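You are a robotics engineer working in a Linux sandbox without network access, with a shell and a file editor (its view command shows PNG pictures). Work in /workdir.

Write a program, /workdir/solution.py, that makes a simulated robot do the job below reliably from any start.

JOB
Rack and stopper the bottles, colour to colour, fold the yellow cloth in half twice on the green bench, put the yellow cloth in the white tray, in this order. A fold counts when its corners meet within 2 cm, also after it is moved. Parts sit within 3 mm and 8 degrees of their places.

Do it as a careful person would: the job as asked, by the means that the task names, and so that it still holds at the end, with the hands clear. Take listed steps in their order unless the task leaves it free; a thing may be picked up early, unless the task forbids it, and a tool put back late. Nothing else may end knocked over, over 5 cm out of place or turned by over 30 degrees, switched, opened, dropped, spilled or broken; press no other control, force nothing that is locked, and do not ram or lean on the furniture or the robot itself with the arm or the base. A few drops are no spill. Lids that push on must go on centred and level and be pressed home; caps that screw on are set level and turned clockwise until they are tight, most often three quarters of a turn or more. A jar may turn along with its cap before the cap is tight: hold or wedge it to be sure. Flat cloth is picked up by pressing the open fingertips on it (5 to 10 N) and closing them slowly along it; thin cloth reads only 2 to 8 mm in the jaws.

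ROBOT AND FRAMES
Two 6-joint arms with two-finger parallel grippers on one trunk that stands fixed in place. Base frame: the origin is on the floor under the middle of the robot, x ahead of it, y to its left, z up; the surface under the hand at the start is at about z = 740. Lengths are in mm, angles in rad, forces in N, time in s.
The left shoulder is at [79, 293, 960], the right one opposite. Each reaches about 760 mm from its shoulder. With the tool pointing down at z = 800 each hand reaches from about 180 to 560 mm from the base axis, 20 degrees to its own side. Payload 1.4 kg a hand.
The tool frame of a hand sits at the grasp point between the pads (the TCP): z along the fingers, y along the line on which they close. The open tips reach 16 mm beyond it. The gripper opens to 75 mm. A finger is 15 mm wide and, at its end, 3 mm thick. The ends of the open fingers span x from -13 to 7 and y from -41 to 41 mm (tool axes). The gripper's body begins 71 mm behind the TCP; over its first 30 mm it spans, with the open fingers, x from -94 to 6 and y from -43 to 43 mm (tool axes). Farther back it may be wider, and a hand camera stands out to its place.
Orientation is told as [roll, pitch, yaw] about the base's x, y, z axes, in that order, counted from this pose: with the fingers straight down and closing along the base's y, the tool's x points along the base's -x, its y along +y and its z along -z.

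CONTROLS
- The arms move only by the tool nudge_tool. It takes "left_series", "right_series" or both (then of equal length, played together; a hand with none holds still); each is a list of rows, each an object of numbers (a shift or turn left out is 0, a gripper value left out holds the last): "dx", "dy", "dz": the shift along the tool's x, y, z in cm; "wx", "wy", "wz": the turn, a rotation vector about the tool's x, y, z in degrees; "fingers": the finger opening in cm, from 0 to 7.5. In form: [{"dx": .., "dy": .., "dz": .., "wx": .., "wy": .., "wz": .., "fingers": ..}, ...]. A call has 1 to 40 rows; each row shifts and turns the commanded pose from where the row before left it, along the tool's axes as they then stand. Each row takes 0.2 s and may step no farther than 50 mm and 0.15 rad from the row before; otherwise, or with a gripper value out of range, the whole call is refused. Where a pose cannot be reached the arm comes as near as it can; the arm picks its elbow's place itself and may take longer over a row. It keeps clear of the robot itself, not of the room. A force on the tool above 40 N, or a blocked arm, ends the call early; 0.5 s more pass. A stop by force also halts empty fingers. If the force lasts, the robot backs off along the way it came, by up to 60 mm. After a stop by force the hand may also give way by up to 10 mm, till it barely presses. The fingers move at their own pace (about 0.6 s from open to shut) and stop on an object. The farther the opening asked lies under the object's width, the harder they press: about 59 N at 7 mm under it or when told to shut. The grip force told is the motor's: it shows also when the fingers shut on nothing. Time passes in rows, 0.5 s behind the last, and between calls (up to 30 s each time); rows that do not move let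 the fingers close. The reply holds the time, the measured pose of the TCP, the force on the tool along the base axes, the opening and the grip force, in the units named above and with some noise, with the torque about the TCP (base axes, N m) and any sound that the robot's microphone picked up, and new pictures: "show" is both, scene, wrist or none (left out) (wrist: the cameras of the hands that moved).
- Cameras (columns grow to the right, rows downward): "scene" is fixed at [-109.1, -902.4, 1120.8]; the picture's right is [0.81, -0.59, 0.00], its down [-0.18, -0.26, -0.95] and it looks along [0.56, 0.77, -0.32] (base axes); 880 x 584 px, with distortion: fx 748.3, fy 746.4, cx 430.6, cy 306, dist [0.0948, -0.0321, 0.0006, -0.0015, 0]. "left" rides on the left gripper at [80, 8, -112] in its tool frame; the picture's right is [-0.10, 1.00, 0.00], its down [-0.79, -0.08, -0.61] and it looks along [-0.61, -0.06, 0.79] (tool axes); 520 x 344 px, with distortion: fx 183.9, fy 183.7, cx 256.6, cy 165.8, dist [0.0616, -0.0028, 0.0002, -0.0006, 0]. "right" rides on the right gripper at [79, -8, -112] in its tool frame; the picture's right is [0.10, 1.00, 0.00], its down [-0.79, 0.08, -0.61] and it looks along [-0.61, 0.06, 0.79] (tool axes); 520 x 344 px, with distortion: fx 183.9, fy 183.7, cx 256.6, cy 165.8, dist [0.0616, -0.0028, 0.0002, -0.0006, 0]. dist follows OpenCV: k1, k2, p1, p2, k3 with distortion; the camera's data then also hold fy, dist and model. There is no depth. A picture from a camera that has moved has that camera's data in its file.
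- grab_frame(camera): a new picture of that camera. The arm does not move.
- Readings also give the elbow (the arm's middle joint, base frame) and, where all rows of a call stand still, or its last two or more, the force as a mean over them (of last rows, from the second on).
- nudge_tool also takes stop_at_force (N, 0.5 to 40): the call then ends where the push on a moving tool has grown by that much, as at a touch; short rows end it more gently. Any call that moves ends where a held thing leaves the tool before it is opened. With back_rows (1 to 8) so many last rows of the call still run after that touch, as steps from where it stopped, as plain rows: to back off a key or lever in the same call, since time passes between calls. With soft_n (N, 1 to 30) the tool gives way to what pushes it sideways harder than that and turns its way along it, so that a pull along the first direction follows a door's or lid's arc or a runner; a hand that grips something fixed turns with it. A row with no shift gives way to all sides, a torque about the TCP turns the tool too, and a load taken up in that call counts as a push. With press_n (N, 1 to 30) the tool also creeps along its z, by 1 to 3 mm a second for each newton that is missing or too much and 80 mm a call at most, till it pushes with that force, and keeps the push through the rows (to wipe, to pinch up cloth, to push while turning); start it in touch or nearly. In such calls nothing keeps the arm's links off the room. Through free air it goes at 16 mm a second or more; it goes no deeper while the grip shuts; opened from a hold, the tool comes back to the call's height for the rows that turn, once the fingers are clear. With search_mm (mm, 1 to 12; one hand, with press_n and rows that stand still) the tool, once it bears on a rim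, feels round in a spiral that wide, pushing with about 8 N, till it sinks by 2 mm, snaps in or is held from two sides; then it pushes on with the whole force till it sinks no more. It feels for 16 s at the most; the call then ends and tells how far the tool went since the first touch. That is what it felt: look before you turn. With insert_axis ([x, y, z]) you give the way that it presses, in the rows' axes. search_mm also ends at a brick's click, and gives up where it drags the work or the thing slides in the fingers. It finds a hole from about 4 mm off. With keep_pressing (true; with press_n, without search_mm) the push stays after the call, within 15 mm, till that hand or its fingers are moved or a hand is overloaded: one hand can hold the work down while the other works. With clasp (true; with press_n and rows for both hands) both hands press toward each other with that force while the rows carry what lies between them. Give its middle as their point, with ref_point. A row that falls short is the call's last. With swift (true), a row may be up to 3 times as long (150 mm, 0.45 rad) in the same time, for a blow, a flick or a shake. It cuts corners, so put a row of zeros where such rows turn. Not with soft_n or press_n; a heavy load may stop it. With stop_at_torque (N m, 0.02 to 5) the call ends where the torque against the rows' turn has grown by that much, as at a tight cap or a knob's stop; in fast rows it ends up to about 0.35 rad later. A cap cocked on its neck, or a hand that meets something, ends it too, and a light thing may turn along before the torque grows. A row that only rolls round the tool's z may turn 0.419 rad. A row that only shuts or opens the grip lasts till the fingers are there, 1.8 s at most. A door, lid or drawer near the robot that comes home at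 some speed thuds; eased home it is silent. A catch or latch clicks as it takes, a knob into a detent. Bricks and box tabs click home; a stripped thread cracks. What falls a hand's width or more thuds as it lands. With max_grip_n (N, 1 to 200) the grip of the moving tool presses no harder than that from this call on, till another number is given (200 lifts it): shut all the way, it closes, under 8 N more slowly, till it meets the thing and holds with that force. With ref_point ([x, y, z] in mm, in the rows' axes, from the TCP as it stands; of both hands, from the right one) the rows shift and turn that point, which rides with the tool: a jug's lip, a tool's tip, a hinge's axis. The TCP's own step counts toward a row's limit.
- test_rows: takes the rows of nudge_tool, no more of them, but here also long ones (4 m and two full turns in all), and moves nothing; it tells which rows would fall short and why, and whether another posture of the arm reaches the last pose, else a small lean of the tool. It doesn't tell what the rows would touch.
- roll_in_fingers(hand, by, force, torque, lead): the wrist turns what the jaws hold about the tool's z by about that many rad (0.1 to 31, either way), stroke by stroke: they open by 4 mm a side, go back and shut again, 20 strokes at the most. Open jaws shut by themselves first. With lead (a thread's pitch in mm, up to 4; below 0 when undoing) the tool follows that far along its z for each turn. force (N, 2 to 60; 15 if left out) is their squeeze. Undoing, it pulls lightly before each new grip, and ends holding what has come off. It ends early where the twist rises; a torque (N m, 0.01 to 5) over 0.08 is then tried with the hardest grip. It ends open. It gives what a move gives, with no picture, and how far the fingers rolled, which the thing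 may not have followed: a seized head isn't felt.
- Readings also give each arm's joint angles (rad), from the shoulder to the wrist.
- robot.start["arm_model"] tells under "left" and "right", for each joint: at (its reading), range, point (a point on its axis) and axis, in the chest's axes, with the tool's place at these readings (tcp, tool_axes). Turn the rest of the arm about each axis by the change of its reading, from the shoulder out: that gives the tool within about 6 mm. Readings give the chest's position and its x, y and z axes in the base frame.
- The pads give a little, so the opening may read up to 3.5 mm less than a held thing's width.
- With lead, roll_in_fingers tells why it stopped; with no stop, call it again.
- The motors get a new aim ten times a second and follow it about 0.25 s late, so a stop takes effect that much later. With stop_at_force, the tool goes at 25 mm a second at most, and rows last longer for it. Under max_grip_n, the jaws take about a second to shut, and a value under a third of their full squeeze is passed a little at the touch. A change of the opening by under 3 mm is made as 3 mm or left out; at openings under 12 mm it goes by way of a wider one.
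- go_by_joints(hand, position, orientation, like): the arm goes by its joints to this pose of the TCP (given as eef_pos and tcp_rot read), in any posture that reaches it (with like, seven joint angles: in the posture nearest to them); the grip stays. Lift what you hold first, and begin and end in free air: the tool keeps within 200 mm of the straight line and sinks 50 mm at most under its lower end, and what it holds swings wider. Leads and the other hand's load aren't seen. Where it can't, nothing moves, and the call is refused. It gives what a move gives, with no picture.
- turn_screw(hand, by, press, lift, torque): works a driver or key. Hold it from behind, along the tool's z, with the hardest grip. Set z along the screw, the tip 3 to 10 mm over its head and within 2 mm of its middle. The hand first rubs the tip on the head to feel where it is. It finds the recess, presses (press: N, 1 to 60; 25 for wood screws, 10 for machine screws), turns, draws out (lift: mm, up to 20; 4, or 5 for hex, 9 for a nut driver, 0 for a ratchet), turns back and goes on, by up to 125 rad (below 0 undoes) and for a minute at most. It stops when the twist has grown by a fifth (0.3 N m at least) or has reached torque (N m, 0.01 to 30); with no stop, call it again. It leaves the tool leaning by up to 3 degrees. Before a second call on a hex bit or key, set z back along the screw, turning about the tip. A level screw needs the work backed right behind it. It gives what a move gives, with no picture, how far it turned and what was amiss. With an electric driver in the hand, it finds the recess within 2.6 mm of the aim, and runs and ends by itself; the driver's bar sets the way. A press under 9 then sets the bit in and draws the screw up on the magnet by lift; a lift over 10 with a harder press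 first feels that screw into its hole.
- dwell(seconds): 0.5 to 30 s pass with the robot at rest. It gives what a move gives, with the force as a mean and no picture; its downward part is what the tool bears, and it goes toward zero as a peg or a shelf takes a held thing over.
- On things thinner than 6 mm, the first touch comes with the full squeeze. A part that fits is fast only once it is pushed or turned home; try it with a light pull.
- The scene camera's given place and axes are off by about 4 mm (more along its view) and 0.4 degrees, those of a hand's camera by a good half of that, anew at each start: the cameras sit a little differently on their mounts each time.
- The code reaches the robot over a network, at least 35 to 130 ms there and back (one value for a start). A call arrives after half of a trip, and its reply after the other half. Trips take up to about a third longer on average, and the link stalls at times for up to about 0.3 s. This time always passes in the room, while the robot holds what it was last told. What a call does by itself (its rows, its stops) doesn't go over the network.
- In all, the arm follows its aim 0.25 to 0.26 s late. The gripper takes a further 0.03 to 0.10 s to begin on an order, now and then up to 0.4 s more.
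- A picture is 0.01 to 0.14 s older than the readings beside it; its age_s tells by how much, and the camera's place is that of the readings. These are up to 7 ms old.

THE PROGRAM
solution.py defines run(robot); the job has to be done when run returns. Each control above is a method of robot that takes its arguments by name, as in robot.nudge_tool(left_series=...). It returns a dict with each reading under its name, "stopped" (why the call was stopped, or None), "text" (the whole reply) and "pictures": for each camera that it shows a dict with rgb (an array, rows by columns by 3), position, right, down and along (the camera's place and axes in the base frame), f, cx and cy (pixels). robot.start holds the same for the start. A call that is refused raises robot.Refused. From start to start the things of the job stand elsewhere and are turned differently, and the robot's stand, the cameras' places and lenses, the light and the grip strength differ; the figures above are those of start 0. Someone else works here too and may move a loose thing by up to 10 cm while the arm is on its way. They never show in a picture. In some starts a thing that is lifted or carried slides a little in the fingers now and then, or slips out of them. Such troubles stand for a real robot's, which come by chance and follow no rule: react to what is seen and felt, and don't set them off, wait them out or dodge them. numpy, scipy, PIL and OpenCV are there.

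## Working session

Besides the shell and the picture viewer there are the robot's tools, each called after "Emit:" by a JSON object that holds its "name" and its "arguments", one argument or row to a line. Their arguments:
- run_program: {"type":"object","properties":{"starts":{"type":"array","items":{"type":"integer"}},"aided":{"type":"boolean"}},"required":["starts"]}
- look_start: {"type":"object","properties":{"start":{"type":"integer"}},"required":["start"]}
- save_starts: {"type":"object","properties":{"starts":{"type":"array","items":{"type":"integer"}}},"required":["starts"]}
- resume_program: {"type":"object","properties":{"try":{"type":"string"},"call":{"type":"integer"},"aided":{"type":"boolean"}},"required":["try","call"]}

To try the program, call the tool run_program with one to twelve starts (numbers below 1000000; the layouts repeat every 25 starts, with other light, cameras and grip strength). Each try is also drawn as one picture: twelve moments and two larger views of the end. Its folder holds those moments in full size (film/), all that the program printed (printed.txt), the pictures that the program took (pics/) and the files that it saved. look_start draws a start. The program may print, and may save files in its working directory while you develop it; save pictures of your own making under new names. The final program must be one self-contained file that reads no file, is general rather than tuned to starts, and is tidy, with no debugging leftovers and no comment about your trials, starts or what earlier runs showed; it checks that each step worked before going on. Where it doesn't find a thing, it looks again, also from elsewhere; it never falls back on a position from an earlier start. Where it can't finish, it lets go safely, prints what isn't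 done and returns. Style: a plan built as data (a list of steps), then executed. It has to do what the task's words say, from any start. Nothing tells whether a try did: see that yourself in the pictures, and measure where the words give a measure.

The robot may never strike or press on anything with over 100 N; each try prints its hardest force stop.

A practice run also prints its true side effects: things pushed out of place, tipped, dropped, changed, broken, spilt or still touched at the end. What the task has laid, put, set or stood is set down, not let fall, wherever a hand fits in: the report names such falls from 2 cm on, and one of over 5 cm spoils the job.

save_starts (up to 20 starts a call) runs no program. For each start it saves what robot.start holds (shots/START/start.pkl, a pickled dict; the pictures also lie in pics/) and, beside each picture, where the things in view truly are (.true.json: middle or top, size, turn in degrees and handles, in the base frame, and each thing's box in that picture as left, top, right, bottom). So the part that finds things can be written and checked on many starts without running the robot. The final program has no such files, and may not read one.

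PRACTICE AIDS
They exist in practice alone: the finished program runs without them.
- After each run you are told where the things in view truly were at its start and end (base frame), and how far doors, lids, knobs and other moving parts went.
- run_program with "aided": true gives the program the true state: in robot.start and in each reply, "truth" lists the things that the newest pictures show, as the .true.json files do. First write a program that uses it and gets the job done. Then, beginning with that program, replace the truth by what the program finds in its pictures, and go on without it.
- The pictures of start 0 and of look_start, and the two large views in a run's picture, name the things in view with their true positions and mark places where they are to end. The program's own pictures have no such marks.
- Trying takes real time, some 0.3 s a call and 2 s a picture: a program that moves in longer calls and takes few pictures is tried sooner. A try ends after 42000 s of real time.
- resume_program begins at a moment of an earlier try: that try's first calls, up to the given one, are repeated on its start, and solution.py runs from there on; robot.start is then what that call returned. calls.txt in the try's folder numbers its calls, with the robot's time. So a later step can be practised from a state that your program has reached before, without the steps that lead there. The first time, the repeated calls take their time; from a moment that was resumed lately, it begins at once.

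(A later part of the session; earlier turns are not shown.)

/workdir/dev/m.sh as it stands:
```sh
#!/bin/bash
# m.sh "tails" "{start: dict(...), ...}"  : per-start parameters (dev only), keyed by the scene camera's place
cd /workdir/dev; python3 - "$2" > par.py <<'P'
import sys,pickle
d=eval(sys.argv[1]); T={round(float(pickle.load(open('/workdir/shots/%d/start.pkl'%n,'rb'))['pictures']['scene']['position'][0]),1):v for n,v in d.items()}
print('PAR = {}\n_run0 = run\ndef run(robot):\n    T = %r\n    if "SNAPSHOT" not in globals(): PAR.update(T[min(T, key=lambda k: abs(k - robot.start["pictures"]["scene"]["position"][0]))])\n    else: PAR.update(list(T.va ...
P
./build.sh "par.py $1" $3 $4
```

```bash
cd /workdir/dev; cp m6_cloth.py old/m6_072_mirror.py; cp old/m6_058.py m6_cloth.py; cat m1_base.py m4_motion.py m7_plan.py hooks.py c1.py
```

```text
"""Rack and stopper three bottles, fold a cloth twice and lay it in a tray."""
from contextlib import suppress
from typing import Callable, NamedTuple

import cv2
import numpy as np
from scipy.ndimage import gaussian_filter1d, map_coordinates
from scipy.spatial.transform import Rotation

BENCH = 740.0
UP = np.array([0.0, 0.0, 1.0])
FINGERS_DOWN = np.diag([-1.0, 1.0, -1.0])
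SIDES = ("left", "right")
COLOURS = ("red", "blue", "black")


class Trouble(Exception):
    """A step did not work out."""


# ---------------------------------------------------------------- geometry

def turn(vector):
    return cv2.Rodrigues(np.array(vector, float))[0]


def turn_of(matrix):
    return Rotation.from_matrix(matrix).as_rotvec()


def pose(position, axes=np.eye(3)):
    frame = np.eye(4)
    frame[:3, :3], frame[:3, 3] = axes, position
    return frame


def inverse(frame):
    return pose(-frame[:3, :3].T @ frame[:3, 3], frame[:3, :3].T)


def apply(frame, points):
    return np.asarray(points, float) @ frame[:3, :3].T + frame[:3, 3]


def shifted(frame, shift, rotation=(0, 0, 0)):
    """The frame moved, and turned about its own origin, in the outer axes."""
    return pose(frame[:3, 3] + shift, turn(rotation) @ frame[:3, :3])


def gap(a, b):
    """Shift and turn that lead from frame a to frame b."""
    return np.r_[b[:3, 3] - a[:3, 3], turn_of(b[:3, :3] @ a[:3, :3].T)]


def unit(vectors):
    return vectors / np.maximum(np.linalg.norm(vectors, axis=-1, keepdims=True), 1e-9)


def bearing(vector):
    return float(np.degrees(np.arctan2(vector[1], vector[0])))


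def aim(tilt, heading, roll=0.0):
    """Tool axes with the fingers leaning toward a heading and, by roll, to its left; they close across it."""
    return Rotation.from_euler("yxz", [-tilt, roll, heading], degrees=True).as_matrix() @ FINGERS_DOWN


def toward(heading):
    return np.array([np.cos(np.radians(heading)), np.sin(np.radians(heading))])


def circle(radius, height, angles):
    return np.c_[radius * np.cos(angles), radius * np.sin(angles), np.full(len(angles), height)]


def line(a, b, step=30.0, rows=None):
    """Poses from a to b, about a step apart, that ease in and out."""
    way = gap(a, b)
    length = max(np.linalg.norm(way[:3]), 300 * np.linalg.norm(way[3:]))
    rows = rows or int(np.ceil(1.3 * length / step)) + 1
    time = np.arange(1, rows + 1) / rows
    share = 0.4 * time + 0.6 * time * time * (3 - 2 * time)
    return [shifted(a, s * way[:3], s * way[3:]) for s in share]


# ---------------------------------------------------------------- arms

class Arm:
    """One arm: its joints, what its readings are off by, and how it trails its command."""

    JOINTS = [0, 1, 3, 4, 5, 6]
    OFFSET, SAG, BASE, SLACK, MOUNT = slice(0, 6), slice(6, 9), slice(9, 15), slice(15, 21), slice(21, 27)
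    SPREAD = np.r_[np.radians([1.5, 2, 2, 4, 2.5, 2.5]), np.radians([0.7, 0.7, 0.7]),
                   5, 5, 6, np.radians([0.7, 0.7, 0.3]),
                   1.2, 1.2, 1.2, np.radians([0.3, 0.3, 0.3]),
                   1.5, 1.5, 1.5, np.radians([0.2, 0.2, 0.2])]
    STIFFNESS = np.array([80e3, 80e3, 80e3, 40e3, 10e3, 10e3])
    FRICTION = np.radians([0.28, 0.75, 0.75, 0.55, 0.35, 0.35])

    def __init__(self, side, start):
        model = start["arm_model"][side]
        chest = pose(start["chest position"], np.array(start["chest axes"]).T)
        self.side = side
        self.home = np.array(model["at"])[self.JOINTS]
        self.range = np.array(model["range"])[self.JOINTS]
        self.points = apply(chest, np.array(model["point"])[self.JOINTS])
        self.axes = unit(np.array(model["axis"])[self.JOINTS] @ chest[:3, :3].T)
        self.tool = chest @ pose(model["tcp"], Rotation.from_matrix(np.array(model["tool_axes"]).T).as_matrix())
        self.base = self.points[0]
        self.error = np.zeros(len(self.SPREAD))
        # The readings are nearly right in position in the middle of the reach, whatever the joints' offsets.
        middle = pose(self.base + [400, 0, -100], FINGERS_DOWN)
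        self.trim = np.c_[self.jacobian(self.solve(middle, self.home)[0])[1][:3],
                          np.cross(np.eye(3), middle[:3, 3] - self.base).T]
        self.lag = np.array([-self.FRICTION, self.FRICTION])
        self.take(start)
        self.command = self.accepted = self.read
        self.lead = np.zeros(6)
        self.adrift = False
        self.push = self.push_wanted = 0.0
        self.load = None

    def take(self, reply):
        side = self.side
        self.q = np.array(reply[side + "_joint angles"])[self.JOINTS]
        self.read = pose(reply[side + "_eef_pos"],
                         Rotation.from_euler("xyz", reply[side + "_tcp_rot"]).as_matrix() @ FINGERS_DOWN)
        self.q = self.solve(self.read, self.q)[0]
        self.width = reply[side + "_grip_width"]
        self.force = np.array(reply[side + "_contact_force"])

    def chain(self, q):
        """The tool's pose at these joint angles, and each joint's point and axis."""
        frame, points, axes = np.eye(4), [], []
        for point, axis, angle in zip(self.points, self.axes, q - self.home):
            points.append(frame[:3, :3] @ point + frame[:3, 3])
            axes.append(frame[:3, :3] @ axis)
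            rotation = turn(axis * angle)
            frame = frame @ pose(point - rotation @ point, rotation)
        return frame @ self.tool, np.array(points), np.array(axes)

    def jacobian(self, q):
        tool, points, axes = self.chain(q)
        return tool, np.vstack([np.cross(axes, tool[:3, 3] - points).T, axes.T])

    def solve(self, goal, q):
        """Joint angles that read as this pose, and how far they fall short."""
        weight = np.array([1, 1, 1, 200, 200, 200])
        for _ in range(40):
            tool, jacobian = self.jacobian(q)
            miss = gap(tool, goal) * weight
            if np.linalg.norm(miss) < 0.02:
                break
            jacobian = jacobian * weight[:, None]
            change = jacobian.T @ np.linalg.solve(jacobian @ jacobian.T + 20 * np.eye(6), miss)
            q = np.clip(q + change * min(1, 0.3 / np.abs(change).max()), *self.range.T)
        return q, np.linalg.norm(miss)

    def truly(self, q, error=None):
        """Where the tool truly is when the joints read q."""
        error = self.error if error is None else error
        tool, points, _ = self.chain(q)
        outward = unit((points[3] - self.base) * [1, 1, 0])
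        levers = np.array([(points[3] - points[1]) / 400, (points[2] - points[3]) / 250,
                           (points[3] - tool[:3, 3]) / 150]) @ outward
        sag = np.r_[0, levers * error[self.SAG], 0, 0]
        tool = self.chain(q + error[self.OFFSET] + sag)[0]
        base, slack = error[self.BASE], error[self.SLACK]
        trim = self.trim @ np.r_[error[self.OFFSET], base[3:]]
        tool = pose(self.base + base[:3] - trim, turn(base[3:])) @ pose(-self.base) @ tool
        return shifted(tool, slack[:3], slack[3:])

    @property
    def pose(self):
        return self.truly(self.q)

    def joints_for(self, goal, q=None):
        """Joint readings at which the tool truly has this pose, and how far they fall short."""
        q, miss = self.q if q is None else q, 0.0
        for _ in range(3):
            q, miss = self.solve(self.chain(q)[0] @ inverse(self.truly(q)) @ goal, q)
        return q, miss

    def room(self, goal):
        """How far, in degrees, the joints stay from their limits and from a stretched elbow."""
        seed = self.home.copy()
        seed[0] = self.axes[0, 2] * np.radians(self.heading_to(goal[:3, 3]))
        q, miss = self.joints_for(goal, seed)
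        if miss > 1:
            return -miss
        return float(np.degrees(min(np.min(q - self.range[:, 0]), np.min(self.range[:, 1] - q), q[2] - 0.35)))

    def heading_to(self, point):
        return bearing(np.asarray(point)[:2] - self.base[:2])

    def rows_to(self, postures, leads):
        """Rows for nudge_tool that command these postures, with the push changing evenly to the one wanted."""
        rows, command = [], self.command
        pushes = np.linspace(self.push, self.push_wanted, len(postures) + 1)[1:]
        self.push = self.push_wanted
        for q, lead, push in zip(postures, leads, pushes):
            goal = self.chain(q + lead - push * self.jacobian(q)[1][2] / self.STIFFNESS)[0]
            step = inverse(command) @ goal
            shift, rotation = step[:3, 3], turn_of(step[:3, :3])
            excess = max(np.linalg.norm(shift) / 49, np.linalg.norm(rotation) / 0.147, 1)
            shift, rotation = shift / excess, rotation / excess
            command = command @ pose(shift, turn(rotation))
            rows.append(dict(zip(("dx", "dy", "dz", "wx", "wy", "wz"),
                                 map(float, np.r_[shift / 10, np.degrees(rotation)]))))
        self.command = command
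        return rows

    def plan(self, path):
        """Postures along a path, each with the lead that makes up for the joints' friction."""
        postures, leads, q, lead = [], [], self.q, self.lead
        for goal in path:
            last, (q, miss) = q, self.joints_for(goal, q)
            if miss > 2 or q[2] < min(0.45, last[2]):
                raise Trouble(f"the {self.side} arm cannot reach {goal[:3, 3].round()}")
            share = np.minimum(np.abs(q - last) / np.radians(0.15), 1)
            lead = lead + share * (np.where(q > last, self.lag[1], self.lag[0]) - lead)
            postures.append(q)
            leads.append(lead)
        return postures, leads

    def stretch(self):
        """How far each joint's command lies beyond its reading."""
        return self.solve(self.command, self.q)[0] - self.q

    def learn(self, motion):
        """Note how the joints trailed in a free move that ended with this motion."""
        if self.adrift:
            self.command, self.adrift = self.chain(self.q + self.lead)[0], False
        stretch = self.stretch()
        for joint in np.flatnonzero(np.abs(motion) > np.radians(0.4)):
            way = int(motion[joint] > 0)
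            change = np.clip(stretch[joint] - self.lag[way, joint], -0.012, 0.012)
            self.lag[way, joint] += 0.5 * change
            self.lag[1 - way, joint] += 0.15 * change


# ---------------------------------------------------------------- moving and looking

class Cell:
    """The robot with its two arms and what it knows of the bench."""

    def __init__(self, robot):
        self.robot = robot
        self.arms = {side: Arm(side, robot.start) for side in SIDES}
        self.left, self.right = self.arms["left"], self.arms["right"]
        self.world = World(self.arms)
        self.reply = robot.start

    def send(self, rows, **options):
        """Play the rows of each arm to their end."""
        try:
            self.reply = self.robot.nudge_tool(**{arm.side + "_series": series for arm, series in rows.items()},
                                               **options)
        except self.robot.Refused as refusal:
            for arm in rows:
                arm.command = arm.accepted
            raise Trouble(f"a move was refused ({refusal})") from refusal
        for arm in self.arms.values():
            arm.take(self.reply)
        astray = any(np.linalg.norm(gap(arm.read, arm.command)[:3]) > 60 + 3 * arm.push for arm in rows)
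        failure = self.reply["stopped"] or (astray or "out of reach" in self.reply["text"]) and "a move fell short"
        for arm in rows:
            if failure:
                arm.command, arm.lead, arm.adrift = arm.read, np.zeros(6), True
                arm.push = arm.push_wanted = 0.0
            arm.accepted = arm.command
        if failure:
            raise Trouble(failure)

    def glide(self, paths, fingers=None, free=True, **options):
        """Lead the tools along paths of equal length, one pose to a row."""
        plans = {arm: arm.plan(path) for arm, path in paths.items()}
        starts = {arm: arm.q for arm in paths}
        count = len(next(iter(paths.values())))
        for first in range(0, count, 40):
            rows = {}
            for arm, (postures, leads) in plans.items():
                rows[arm] = arm.rows_to(postures[first:first + 40], leads[first:first + 40])
                arm.lead = leads[first + len(rows[arm]) - 1]
                if fingers is not None:
                    rows[arm][0]["fingers"] = fingers / 10
            self.send(rows, **options)
        for arm, (postures, _) in plans.items():
            if free:
                arm.learn(postures[-1] - (postures[-4] if count > 3 else starts[arm]))

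    def move_both(self, goals, step=30.0, rows=None, **options):
        rows = rows or max(len(line(arm.pose, goal, step)) for arm, goal in goals.items())
        self.glide({arm: line(arm.pose, goal, rows=rows) for arm, goal in goals.items()}, **options)

    def park(self, *arms):
        """Lift these hands and take them to their own sides, out of the way."""
        for arm in arms:
            self.rise(arm, BENCH + 170)
        self.move_both({arm: pose([arm.base[0] + 250, 1.05 * arm.base[1], BENCH + 200], aim(15, 0)) for arm in arms},
                       step=40, fingers=75)

    def move(self, arm, *goals, step=30.0, **options):
        path = [arm.pose]
        for goal in goals:
            path += line(path[-1], goal, step)
        self.glide({arm: path[1:]}, **options)

    def land(self, arm, goal, lift=18.0):
        """Come down on a pose by the same way every time, so that the joints trail alike."""
        aside = 5 * np.cross(UP, unit((goal[:3, 3] - arm.base) * [1, 1, 0]))
        self.move(arm, shifted(goal, UP * lift + aside), shifted(goal, UP * lift * 0.6), goal, step=9, free=False)
        self.steady(arm)

    def steady(self, arm):
        """Take the strain off the joints, so that they do not creep on."""
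        arm.lead = arm.lag.mean(0)
        self.send({arm: arm.rows_to([arm.q], [arm.lead])})

    def grip(self, arms, opening, rows=2, **options):
        self.send({arm: [{"fingers": opening / 10}] + [{}] * rows for arm in arms}, **options)

    def look(self, arm, kinds=("ring", "bottle", "stopper")):
        return self.look_both([arm], kinds)[0]

    def look_both(self, arms, kinds):
        self.send({arm: [{}] for arm in arms}, show="wrist")
        return [self.world.observe(arm, self.reply["pictures"][arm.side], kinds) for arm in arms]

    def push(self, arms, force):
        """Press down with this force from where the tools are."""
        for arm in arms:
            arm.push_wanted = force
        count = 3 + int(max(abs(force - arm.push) for arm in arms) / 4)
        self.send({arm: arm.rows_to([arm.q] * count, [arm.lead] * count) for arm in arms})

    def trace(self, stations, step=10.0, **options):
        """Lead the tools at an even pace through stations, each a pose for every arm."""
        paths = {arm: [arm.pose] for arm in stations[0]}
        for station in stations:
            ways = {arm: gap(paths[arm][-1], goal) for arm, goal in station.items()}
            length = max(max(np.linalg.norm(way[:3]), 200 * np.linalg.norm(way[3:])) for way in ways.values())
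            shares = np.linspace(0, 1, max(2, int(np.ceil(length / step))) + 1)[1:]
            for arm, way in ways.items():
                paths[arm] += [shifted(paths[arm][-1], share * way[:3], share * way[3:]) for share in shares]
        self.glide({arm: path[1:] for arm, path in paths.items()}, **options)

    def rise(self, arm, height, **options):
        """Go up to this height of the tool, if it is lower; at full reach, draw back on the way."""
        goal = shifted(arm.pose, UP * (height - arm.pose[2, 3]))
        if arm.pose[2, 3] < height - 3:
            outward = unit((goal[:3, 3] - arm.base) * [1, 1, 0])
            for _ in range(8):
                if arm.room(goal) < 10:
                    goal = shifted(goal, -5 * outward, 0.06 * np.cross(outward, UP))
            self.move(arm, goal, **options)


# ---------------------------------------------------------------- the job

class Step(NamedTuple):
    name: str
    act: Callable
    check: Callable
    about: tuple = ()
    tries: int = 4


def check_parts_found(cell):
    if not all(thing.known for thing in parts(cell.world)):
        raise Trouble("not all parts were found")


PLAN = [
    Step("find the rack, the bottles and the stoppers", find_parts, check_parts_found, tries=2),
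    *[Step(f"rack the {colour} bottle", fit, check_fit, (f"{colour} bottle",), 6) for colour in COLOURS],
    *[Step(f"stopper the {colour} bottle", fit, check_fit, (f"{colour} stopper",), 6) for colour in COLOURS],
    Step("find the cloth and the tray", find_cloth_and_tray, check_flat, tries=2),
    Step("fold the cloth in half", fold_lengthwise, check_halved),
    Step("fold the cloth in half again", fold_across, check_quartered),
    Step("put the cloth in the white tray", lay_in_tray, check_in_tray),
]


def let_go(cell):
    """Set down what the fingers hold, open them and lift the hands clear."""
    for arm in cell.arms.values():
        if arm.push:
            cell.push([arm], 0)
    arm = cell.left
    if arm.load and fits(arm, arm.load.thing):
        set_down(cell)
    if arm.load:
        thing, fallen = arm.load.thing, np.r_[held_foot(arm)[:2], BENCH + TRAY_FLOOR]
        arm.load, thing.held = None, False
        cell.world.unseat(thing)
        cell.world.put(thing, fallen, 15, 2.0)
    for arm in cell.arms.values():
        if arm.pose[2, 3] < BENCH + 165:
            cell.grip([arm], min(arm.width + 22, 75))
            cell.rise(arm, BENCH + 170, step=15)


def attempt(cell, action, step):
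    """Run a step's action or its check; after trouble, say so and let go. True if there was none."""
    try:
        action(cell, *step.about)
        return True
    except Trouble as trouble:
        print(f"Trying to {step.name}: {trouble}.")
    for _ in range(3):
        with suppress(Trouble):
            let_go(cell)
            break
    return False


def carry_out(cell, step):
    """Do a step until its check finds it done; True if it is."""
    for _ in range(step.tries):
        attempt(cell, step.act, step)
        if attempt(cell, step.check, step):
            return True
    return False


def run(robot):
    cell, left_to_do = Cell(robot), list(PLAN)
    while left_to_do and carry_out(cell, left_to_do[0]):
        left_to_do.pop(0)
    with suppress(Trouble):
        cell.park(cell.left, cell.right)
    print("Not done: " + "; ".join(step.name for step in left_to_do) + "." if left_to_do else "The job is done.")


# ---- development only
import pickle, time, copy, sys, traceback, json
np.set_printoptions(suppress=True, linewidth=220, precision=1)
LOG = []; T0 = time.time()
def _caller():
    f = sys._getframe(2); names = []
    while f and len(names) < 5:
        n = f.f_code.co_name
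        if n not in ('send', 'glide', '_send', '<listcomp>', 'run', 'main', '_observe') and not n.startswith('_'): names.append('%s:%d' % (n, f.f_lineno) if names else n)
        if n == 'run': break
        f = f.f_back
    return '<'.join(names[:3])
PAR = globals().get('PAR', {}); TRUE = {}; VERBOSE = [True]
def truth_list(r):
    t = r.get('truth') or []
    if isinstance(t, dict): t = [x for v in t.values() for x in (v if isinstance(v, list) else [v])]
    return [x for x in t if isinstance(x, dict) and 'name' in x]
def true_corners():
    t = TRUE['cloth']; return np.array(t['own_corners'], float)
def spread():
    if 'cloth' not in TRUE: return ''
    C = true_corners(); return 'at %s rel %s FAR %.0f' % (C[3].astype(int), str((C - C[3])[:3].astype(int).tolist()).replace(' ', ''), max(np.linalg.norm(a - b) for a in C for b in C))
def rel(arm, thing=None):
    thing = thing or (arm.load and arm.load.thing)
    if not thing or 'bottle rack' not in TRUE: return ''
    t = TRUE.get(thing.colour + (' density bottle' if thing.kind == 'bottle' else ' stopper'))
    if t is None: return ''
    if thing.kind == 'bottle':
        r = TRUE['bottle rack']; a = np.radians(r['yaw'] + 90); k = ['black', 'blue', 'red'].index(thing.colour) - 1
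        to = np.array(r['centre']) + turn([0, 0, a]) @ [5, 72 * k, 13]
    else: to = np.array(TRUE[thing.colour + ' density bottle']['centre']) + [0, 0, 39]
    return 'TRUE %s tilt %s' % (to - np.r_[t['centre'][:2], t['foot_top_z'][0]], t.get('tilt'))
def snap(cell, *arms):
    cell.send({arm: [{}] for arm in arms}, show='both'); freeze(cell)
_send0 = Cell.send
NCALL = [0]
def _send(self, rows, **o):
    NCALL[0] += 1
    failed = None
    try: _send0(self, rows, **o)
    except Trouble as t: failed = t; print('TROUBLE', str(t)[:150])
    r = self.reply
    s = '#%d %.0fs %s' % (NCALL[0], r['time'], _caller())
    for a in rows:
        z = a.pose[:3, 2]
        s += ' %s%s t%.0f w%.1f F%s' % (a.side[0].upper(), a.pose[:3, 3], np.degrees(np.arccos(-z[2])), a.width, a.force.round())
        if a.load: s += ' foot%s' % held_foot(a)
    if r['stopped']: s += ' STOPPED ' + str(r['stopped'])
    extra = [l for l in r['text'].split('\n') if not l.startswith(('left_', 'right_', 'time', 'chest', 'left joints', 'right joints'))]
    print(s, ' | '.join(extra)[:300])
    for t in truth_list(r):
        old = TRUE.get(t['name']); TRUE[t['name']] = t
        if old and 'centre' in t and t['name'] != 'yellow cloth' and not any(a.load and a.load.thing.name == t['name'].replace('density ', '') for a in self.arms.values()):
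            if np.linalg.norm(np.subtract(t['centre'], old['centre'])) > 2.5: print('   MOVED', t['name'], old['centre'], t['centre'], t.get('yaw'), t.get('tilt'))
    for t in truth_list(r):
        if t['name'] == 'yellow cloth':
            TRUE['cloth'] = t
            key = 'own_corners'
            line_ = '   CLOTH %s %s' % (np.array(t[key]).round().astype(int).tolist(), {k: v for k, v in t.items() if k not in (key, 'name', 'box', 'boxes', 'seen in')} if VERBOSE[0] else '')
            if line_ != TRUE.get('last'): print(line_[:600])
            TRUE['last'] = line_; VERBOSE[0] = False; break
    LOG.append(('send', NCALL[0], {k: v for k, v in r.items() if k != 'pictures'}, {a.side: (a.pose, a.command) for a in self.arms.values()}, r.get('pictures', {}) if o.get('show') == 'both' else {}))
    freeze(self)
    if failed: raise failed
Cell.send = _send
_observe0 = World.observe
def _all(o): return dict(o.things, **{c.name: c for c in o.corners})
def _plain(o):
    return dict(extra=(o.cloth_edge, o.flat_size, o.cloth_rim), state=o.state.copy(), cover=o.cover.copy(), mounted=[a.side for a in o.mounted], last={a.side: v for a, v in o.last.items()},
        things={n: {k: (v.name if isinstance(v, Thing) else copy.deepcopy(v)) for k, v in vars(t).items() if k != 'place'} for n, t in _all(o).items()},
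        arms={s: dict(q=a.q, read=a.read, width=a.width, load=a.load and (a.load.thing.name, a.load.frame.copy(), a.load.cover.copy())) for s, a in o.arms.items()})
def _observe(self, arm, picture, *a, **k):
    LOG.append(('look', NCALL[0], arm.side, picture, _plain(self), a))
    before = arm.pose; v = _observe0(self, arm, picture, *a, **k); g = gap(before, arm.pose)
    print('   seen', ''.join('X' if t.seen else '.' for t in self.things.values()), ' '.join(('%s%s' % ('*' * c.seen, (c.foot - [0, 0, BENCH]).round().astype(int))) if c.known else '-' for c in self.corners) if a and 'corner' in a[0] else '', 'corr', g[:3], np.degrees(g[3:]),
          ('load %s%s %s ax %s' % (arm.load.seen, ' SLID' * arm.load.slid, arm.load.frame[:3, 3], np.degrees((arm.pose @ arm.load.frame)[:2, 2]))) if arm.load else '')
    return v
World.observe = _observe
FROZEN = {}
def freeze(cell):
    d = _plain(cell.world)
    d['armvars'] = {s: copy.deepcopy({k: v for k, v in vars(a).items() if k not in ('error', 'load')}) for s, a in cell.arms.items()}
    d['true'] = dict(TRUE); d['n'] = NCALL[0]
    FROZEN[NCALL[0]] = d
def thaw(robot):
    import base64, zlib
    p, start = pickle.loads(zlib.decompress(base64.b64decode(SNAPSHOT)))
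    class R0: pass
    r0 = R0(); r0.start = start; cell = Cell(r0); cell.robot = robot; cell.reply = robot.start; W = cell.world; arms = cell.arms
    W.cloth_edge, W.flat_size, W.cloth_rim = (*p['extra'], None)[:3]
    W.state[:] = p['state']; W.cover = p['cover'].copy(); W.mounted = {arms[s] for s in p['mounted']}; W.last = {arms[s]: v for s, v in p['last'].items()}
    for n, d in p['things'].items():
        for k, v in d.items(): setattr(_all(W)[n], k, W[v] if k in ('seat', 'guest') and v else v)
    for s, a in arms.items():
        vars(a).update(p['armvars'][s]); d = p['arms'][s]
        if d['load']: a.load = Load(W[d['load'][0]], d['load'][1].copy()); a.load.cover = d['load'][2].copy()
    TRUE.update(p['true']); NCALL[0] = p['n']; LOG[0] = ('start', 0, start)
    return cell
for _name in ('glide', 'grip', 'look_both'):
    def _wrap(f):
        def _g(self, *a, **k):
            freeze(self); r = f(self, *a, **k); freeze(self); return r
        return _g
    setattr(Cell, _name, _wrap(getattr(Cell, _name)))
_carry0 = carry_out
def carry_out(cell, step):
    print('=====', step.name); return _carry0(cell, step)
def go_on(cell, first, last=None):
    for step in PLAN[first:last]:
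        if not carry_out(cell, step): print('FAILED'); return
def run(robot):
    LOG.append(('start', 0, robot.start))
    try: main(robot)
    except Exception: traceback.print_exc(file=sys.stdout)
    finally:
        pickle.dump(LOG, open('log.pkl', 'wb')); pickle.dump(FROZEN, open('frozen.pkl', 'wb')); print('real time %.0f' % (time.time() - T0))
        print('\n' * 3000)
def main(robot):
    cell = Cell(robot); find_parts(cell); go_on(cell, 7)
```

```bash
cd /workdir/dev; cat g2.py h.sh g.sh
```

```text
def crel(arm): return str((true_corners() - tip_of(arm) * [1, 1, 0] - UP * BENCH).round().astype(int).tolist()).replace(' ', '')
LAYS = {0: ((70, 185, 30), (135, 180, 40), (130, 160, 45), (-40, 126, 45), (-135, 12, 32)),
        1: ((70, 185, 30), (150, 180, 45), (140, 165, 45), (-55, 104, 45), (-140, 12, 32))}
def stations(point, tilt, lay):
    if lay == 'm': return [tip_at(point - [0, y], h, tilt, 0, -r) for y, h, r in LAYS[0]]
    if lay == 'x': return [tip_at((x, point[1] - 60), h, tilt, hd, -r) for x, h, r, hd in ((480, 190, 20, 45), (620, 180, 40, 90), (615, 160, 45, 90), (455, 122, 45, 90), (360, 12, 32, 90))]
    return [tip_at(point + [0, y], h, tilt, 0, r) for y, h, r in LAYS.get(lay, lay)]
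def main(robot):
    cell = thaw(robot); world, arm = cell.world, cell.right
    if {'inset', 'open', 'tilt0', 'yaw'} & set(PAR):
        globals()['PINCH_OPENING'] = PAR.get('open', 42)
        cell.push([arm], 0); cell.rise(arm, BENCH + 100, step=12); find_cloth(cell, arm)
        press_on(cell, lambda: {arm: (world.cloth[1:3].mean(0) - PAR.get('inset', 39) * toward(cloth_heading(world)), cloth_heading(world) + PAR.get('yaw', 0))}, {arm: PAR.get('tilt0', 10)}, PAR.get('force', 7))
    if 'push' in PAR: cell.push([arm], PAR['push'])
    cell.look(arm, []); c0 = true_corners(); o = ['in %.0f,%.0f' % tuple(c0[[1, 0], 0] / 2 + c0[[2, 3], 0] / 2 - tip_of(arm)[0])]
    cell.world.forget_cloth((5, 3, 3, 5))
    for _ in range(3):
        with suppress(Trouble):
            cell.grip([arm], 0, rows=PAR.get('rows', 3), max_grip_n=PAR.get('grip', 200), **PAR.get('opt', {})); break
    cell.look(arm, ["corner"]); d = true_corners() - c0
    o.append('top %.0f,%.0f low %.0f,%.0f w%.1f f%.0f' % (d[1:3, 0].mean(), (d[1, 1] - d[2, 1]) / 2, d[[0, 3], 0].mean(), (d[0, 1] - d[3, 1]) / 2, arm.width, cell.reply['right_finger_force']))
    if (d[0, 1] - d[3, 1]) / 2 > 14:
        cell.push([arm], 0); point = tip_of(arm)[:2]; tilt = PAR.get('tilt', 10); lay = PAR.get('lay', 1); sgn = -1 if lay in ('m', 'x') else 1
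        for k, station in enumerate([tip_at(point, 30, 10, 0), tip_at(point + [0, 20 * sgn], 120, tilt, 0, 10 * sgn)] + stations(point, tilt, lay)):
            cell.trace([{arm: station}], step=9)
            print("RESULT way", tip_of(arm).round(), crel(arm), arm.width)
            if k == 3: o.append('hang %s w%.1f' % (crel(arm), arm.width))
        o.append(spread().split('rel ')[1])
    print('RESULT SUM', PAR, ' | '.join(o))
#!/bin/bash
# h.sh RUN_start CALL "dict args"
cd /workdir/dev; ./m.sh ${T:-g2.py} "{0: dict($3)}" $1 $2 > /dev/null
#!/bin/bash
for d in $(ls -d /workdir/runs/* | tail -${1:-1}); do echo "$(basename $d) $(grep -h "RESULT SUM\|Error" $d/printed.txt | cut -c12-260)"; done
```

```bash
cd /workdir; for s in 0 2 4 6 8 10 7; do echo "== $s"; grep -h "RESULT \({\|way\|pinch 2\|laid\|quarter\|end\)" runs/058_start$s/printed.txt | cut -c8-170 | sed 's/, /,/g'; done; dev/c.sh 058
```

```text
== 0
{}
pinch 2 [[12.9,22.7],[9.1,-21.6]] 3.8 10 true [[12,22],[11,24],[10,-21],[10,-20]]
way [ 388. -159.  768.] [[40,-144,1],[49,-143,4],[50,145,3],[47,145,1]] 3.8
way [ 388. -142.  859.] [[52,-65,1],[60,-62,2],[62,66,3],[59,66,1]] 3.8
way [390. -93. 924.] [[47,31,32],[48,24,32],[64,43,45],[49,31,36]] 3.6
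way [389. -27. 917.] [[49,36,27],[51,28,26],[66,48,41],[49,40,31]] 3.6
way [389. -30. 901.] [[45,16,6],[51,10,7],[63,37,22],[42,24,9]] 3.6
way [ 387. -203.  866.] [[44,90,1],[69,32,1],[57,75,1],[34,94,2]] 3.6
way [ 392. -293.  754.] [[53,150,1],[66,118,1],[60,149,2],[30,158,1]] 3.6
laid at [ 422 -135  741] rel [[23,-8,0],[36,-40,0],[30,-9,1]] FAR 54
quarter [163.3 191.4] -10.138773764234324 at [ 422 -134  741] rel [[23,-9,0],[36,-41,0],[30,-10,1]] FAR 55
end 347 1.0 at [ 575 -418  747] rel [[5,-3,-1],[13,-18,-2],[19,-9,-2]] FAR 22
== 2
{}
pinch 2 [[10.3,18.6],[8.6,-27.2]] 4.3 10 true [[8,19],[8,22],[10,-23],[10,-23]]
way [387. -62. 770.] [[43,-144,1],[49,-144,4],[57,142,2],[52,144,1]] 4.1
way [388. -43. 858.] [[66,-67,1],[71,-67,3],[79,66,3],[75,67,1]] 4.1
way [388.   7. 925.] [[72,11,40],[74,5,41],[76,30,49],[78,11,44]] 3.8
way [388.  73. 917.] [[72,15,31],[74,9,31],[76,33,42],[78,15,35]] 3.8
way [389.  69. 900.] [[64,-10,11],[67,-16,12],[64,-4,20],[68,-9,14]] 3.8
way [ 389. -102.  868.] [[74,48,1],[77,44,1],[81,40,5],[82,42,2]] 3.8
way [ 387. -194.  752.] [[75,137,2],[79,134,1],[88,133,3],[86,135,1]] 4.1
laid at [473 -59 741] rel [[-11,2,1],[-7,-1,0],[2,-2,2]] FAR 14
quarter [152.5 190.2] -17.783650875698044 at [473 -59 741] rel [[-11,3,1],[-7,-1,0],[3,-1,2]] FAR 15
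end 365 1.0 at [ 588 -326  747] rel [[-9,3,-1],[-11,2,-2],[3,0,2]] FAR 15
== 4
{}
pinch 2 [[9.7,19.0],[7.7,-24.7]] 4.3 10 true [[8,20],[8,21],[10,-22],[9,-21]]
way [387. -63. 768.] [[45,-146,1],[51,-147,4],[57,143,2],[54,144,1]] 4.3
way [388. -43. 858.] [[66,-67,1],[71,-68,3],[80,62,3],[77,62,1]] 4.3
way [390.   6. 923.] [[70,1,38],[72,-7,39],[80,16,48],[72,2,40]] 3.1
way [389.  71. 917.] [[72,9,32],[75,1,32],[81,25,44],[74,10,33]] 3.1
way [390.  68. 901.] [[61,-7,11],[64,-15,11],[73,25,25],[62,-5,12]] 3.1
way [ 388. -103.  865.] [[74,48,1],[78,42,1],[81,43,5],[80,45,3]] 3.1
way [ 392. -196.  754.] [[72,136,2],[76,130,1],[83,137,4],[81,136,2]] 3.1
laid at [473 -60 742] rel [[-9,0,0],[-5,-6,-1],[2,1,2]] FAR 11
quarter [159.  186.3] -16.049642418057303 at [473 -59 742] rel [[-9,-1,0],[-5,-6,-1],[2,0,2]] FAR 11
end 357 1.0 at [ 582 -327  747] rel [[-5,3,-1],[-6,1,-2],[3,1,2]] FAR 10
== 6
{}
pinch 2 [[15.3,25.0],[11.5,-21.8]] 3.2 10 true [[13,24],[14,26],[12,-20],[12,-20]]
way [393. -11. 774.] [[41,-141,1],[48,-141,4],[52,141,3],[50,142,1]] 3.2
way [393.   6. 858.] [[55,-65,1],[61,-65,3],[70,67,2],[68,66,1]] 3.2
way [394.  56. 924.] [[59,10,36],[61,2,36],[78,37,53],[69,14,45]] 2.9
way [392. 119. 918.] [[62,17,31],[63,9,29],[81,21,48],[73,11,40]] 2.9
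way [396. 118. 902.] [[54,0,11],[59,-8,12],[68,19,26],[67,7,23]] 2.9
way [394. -51. 868.] [[57,59,2],[64,54,1],[73,49,6],[73,46,2]] 2.9
way [ 392. -143.  755.] [[58,138,3],[65,134,1],[75,132,3],[75,128,1]] 2.9
laid at [467 -15 741] rel [[-17,10,2],[-10,6,0],[0,4,2]] FAR 20
quarter [155.5 188.4] -13.850256788706345 at [467 -13 741] rel [[-17,8,2],[-10,5,0],[0,4,2]] FAR 19
end 359 1.0 at [ 588 -280  745] rel [[-11,5,1],[-7,1,0],[2,3,2]] FAR 13
== 8
{}
pinch 2 [[9.4,19.8],[8.9,-25.6]] 4.6 10 true [[8,19],[8,20],[10,-25],[10,-24]]
way [ 391. -113.  768.] [[44,-146,1],[48,-147,4],[53,141,2],[51,142,1]] 3.3
way [390. -95. 859.] [[62,-68,1],[66,-69,2],[78,56,3],[76,56,1]] 3.1
way [391. -45. 924.] [[64,-15,38],[63,-40,42],[68,-10,48],[69,-16,42]] 3.1
way [391.  20. 919.] [[61,-16,32],[63,-31,33],[70,1,44],[74,-4,38]] 3.1
way [392.  15. 901.] [[57,-5,11],[60,-14,12],[69,-1,27],[67,-6,17]] 3.1
way [ 392. -155.  864.] [[68,54,2],[73,48,1],[76,46,5],[76,48,2]] 3.1
way [ 395. -247.  755.] [[66,136,2],[72,132,1],[78,133,4],[76,133,2]] 3.1
laid at [ 471 -114  742] rel [[-10,3,0],[-4,-1,-1],[2,0,2]] FAR 13
quarter [159.2 182.9] -13.886714388469779 at [ 471 -113  742] rel [[-10,3,0],[-3,-2,-1],[2,0,2]] FAR 13
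end 359 1.0 at [ 589 -382  748] rel [[-5,2,-2],[-10,2,-3],[2,0,1]] FAR 13
== 10
{}
pinch 2 [[11.7,17.4],[9.8,-25.8]] 3.8 10 true [[10,19],[9,19],[10,-24],[10,-24]]
way [386. -66. 767.] [[36,-147,1],[43,-147,5],[53,142,3],[51,142,1]] 3.8
way [385. -47. 858.] [[62,-68,1],[68,-68,3],[75,64,2],[73,64,1]] 3.7
way [385.   2. 924.] [[67,1,37],[68,-5,36],[74,0,46],[69,0,39]] 3.7
way [384.  68. 918.] [[65,4,30],[66,-4,29],[68,1,39],[66,3,32]] 3.7
way [387.  64. 900.] [[56,-4,11],[60,-12,11],[58,-2,21],[58,-4,13]] 3.7
way [ 386. -106.  867.] [[68,46,1],[71,42,1],[73,39,6],[74,43,3]] 3.7
way [ 386. -200.  753.] [[68,138,2],[73,135,1],[78,137,4],[76,137,3]] 3.7
laid at [462 -63 743] rel [[-8,1,-1],[-3,-2,-2],[2,0,1]] FAR 10
quarter [160.8 193.4] -16.196057697914387 at [462 -62 743] rel [[-8,0,-1],[-3,-3,-2],[2,0,1]] FAR 10
end 362 1.0 at [ 593 -331  748] rel [[-7,2,-2],[-11,1,-3],[2,-1,1]] FAR 14
== 7
{'lay1': ((520,160,25),(520,140,35),(430,120,35),(370,88,25),(290,10,5))}
pinch 2 [[13.6,21.6],[18.8,-31.2]] 5.4 10 true [[10,22],[11,24],[22,-27],[21,-27]]
way [384.  40. 774.] [[55,-143,1],[56,-144,4],[71,130,3],[71,133,1]] 5.1
way [383.  59. 863.] [[92,-52,4],[93,-54,7],[98,40,9],[98,41,1]] 5.1
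way [382. 109. 924.] [[82,-33,51],[80,-41,52],[82,-19,58],[77,-23,45]] 5.0
way [384. 174. 922.] [[81,-31,47],[79,-39,47],[84,-20,57],[77,-20,42]] 5.0
way [383. 168. 900.] [[64,-26,17],[60,-35,19],[68,-15,29],[58,-14,14]] 5.0
way [381.  -1. 867.] [[82,28,1],[70,16,1],[91,41,13],[86,44,1]] 5.0
way [381. -95. 753.] [[102,119,1],[61,102,1],[99,120,4],[98,128,1]] 5.0
laid at [479  33 741] rel [[4,-9,0],[-37,-26,0],[1,-8,3]] FAR 45
quarter [151.5 192.8] -25.159949986874842 at [479  34 741] rel [[4,-10,0],[-37,-27,0],[1,-9,3]] FAR 46
end 368 1.0 at [ 579 -225  747] rel [[8,-5,-1],[9,-10,-2],[0,0,2]] FAR 14
058/0 | {} | f1 R9,-1 L3,1 | in32,2 | p 11,21/10,22 w3.8>3.6 | Q 55 [23,-9],[36,-41],[30,-10] h-10 | E 22 [5,-3],[13,-18],[19,-9]
058/1 | {lay1:((520,160,25),(520,140,35),(430,120,35),(370,88,25),(290,10,5))} | f1 R-2,-2 L-1,-1 | in42,2 | p 16,24/18,26 w5.0>4.3 | Q 12 [-5,-1],[-6,-10],[1,-6] h-27 | E 9 [2,-3],[0,-8],[-1,0]
058/2 | {} | f1 R6,-3 L5,-1 | in35,4 | p 9,21/9,22 w4.3>4.1 | Q 15 [-11,3],[-7,-1],[3,-1] h-18 | E 15 [-9,3],[-11,2],[3,0]
058/3 | {lay1:((520,160,25),(520,140,35),(430,120,35),(370,88,25),(290,10,5))} | f1 R-1,-2 L0,-1 | in39,2 | p 4,8/17,25 w2.0>1.9 | Q 230 [50,-224],[22,-108],[45,-122] h-1 |  fold the cloth in half again: the cloth does not lie folded in four. |  fold the cloth in half again: cannot find the corners of the cloth.
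058/4 | {} | f1 R6,-2 L3,0 | in37,4 | p 8,20/9,22 w4.3>3.1 | Q 11 [-9,-1],[-5,-6],[2,0] h-16 | E 10 [-5,3],[-6,1],[3,1]
058/5 | {lay1:((520,160,25),(520,140,35),(430,120,35),(370,88,25),(290,10,5))} | f1 R1,-1 L0,0 | in38,1 | p 10,21/12,22 w3.6>2.0 | Q 71 [47,-41],[51,-50],[38,-43] h-22 | E 173 [52,-39],[122,-122],[113,-114] |  put the cloth in the white tray: the cloth does not lie within the tray. |  put the cloth in the white tray: cannot find the corners of the cloth.
058/6 | {} | f1 R6,-2 L2,0 | in32,0 | p 12,22/13,23 w3.2>2.9 | Q 19 [-17,8],[-10,5],[0,4] h-14 | E 13 [-11,5],[-7,1],[2,3]
058/7 | {lay1:((520,160,25),(520,140,35),(430,120,35),(370,88,25),(290,10,5))} | f1 R-1,-2 L-2,-2 | in42,2 | p 16,24/16,26 w5.4>5.0 | Q 46 [4,-10],[-37,-27],[1,-9] h-25 | E 14 [8,-5],[9,-10],[0,0]
058/8 | {} | f1 R4,-2 L2,0 | in36,2 | p 9,22/9,22 w4.6>3.1 | Q 13 [-10,3],[-3,-2],[2,0] h-14 | E 13 [-5,2],[-10,2],[2,0]
058/9 | {lay1:((520,160,25),(520,140,35),(430,120,35),(370,88,25),(290,10,5))} | f1 R-2,-3 L-2,-2 | in42,4 | p 4,9/15,24 w2.0>2.0 | Q 224 [119,-190],[39,-117],[72,-129] h-10 |  fold the cloth in half again: the cloth does not lie folded in four. |  fold the cloth in half again: the cloth lies rumpled.
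058/10 | {} | f1 R7,-1 L2,0 | in34,1 | p 10,22/10,22 w3.8>3.7 | Q 10 [-8,0],[-3,-3],[2,0] h-16 | E 14 [-7,2],[-11,1],[2,-1]
058/11 | {lay1:((520,160,25),(520,140,35),(430,120,35),(370,88,25),(290,10,5))} | f1 R0,-2 L1,-1 | in38,2 | p 4,8/17,26 w2.4>2.4 | Q 235 [143,-186],[69,-110],[93,-118] h-13 |  fold the cloth in half again: the cloth does not lie folded in four. |  fold the cloth in half again: the cloth lies rumpled.
```

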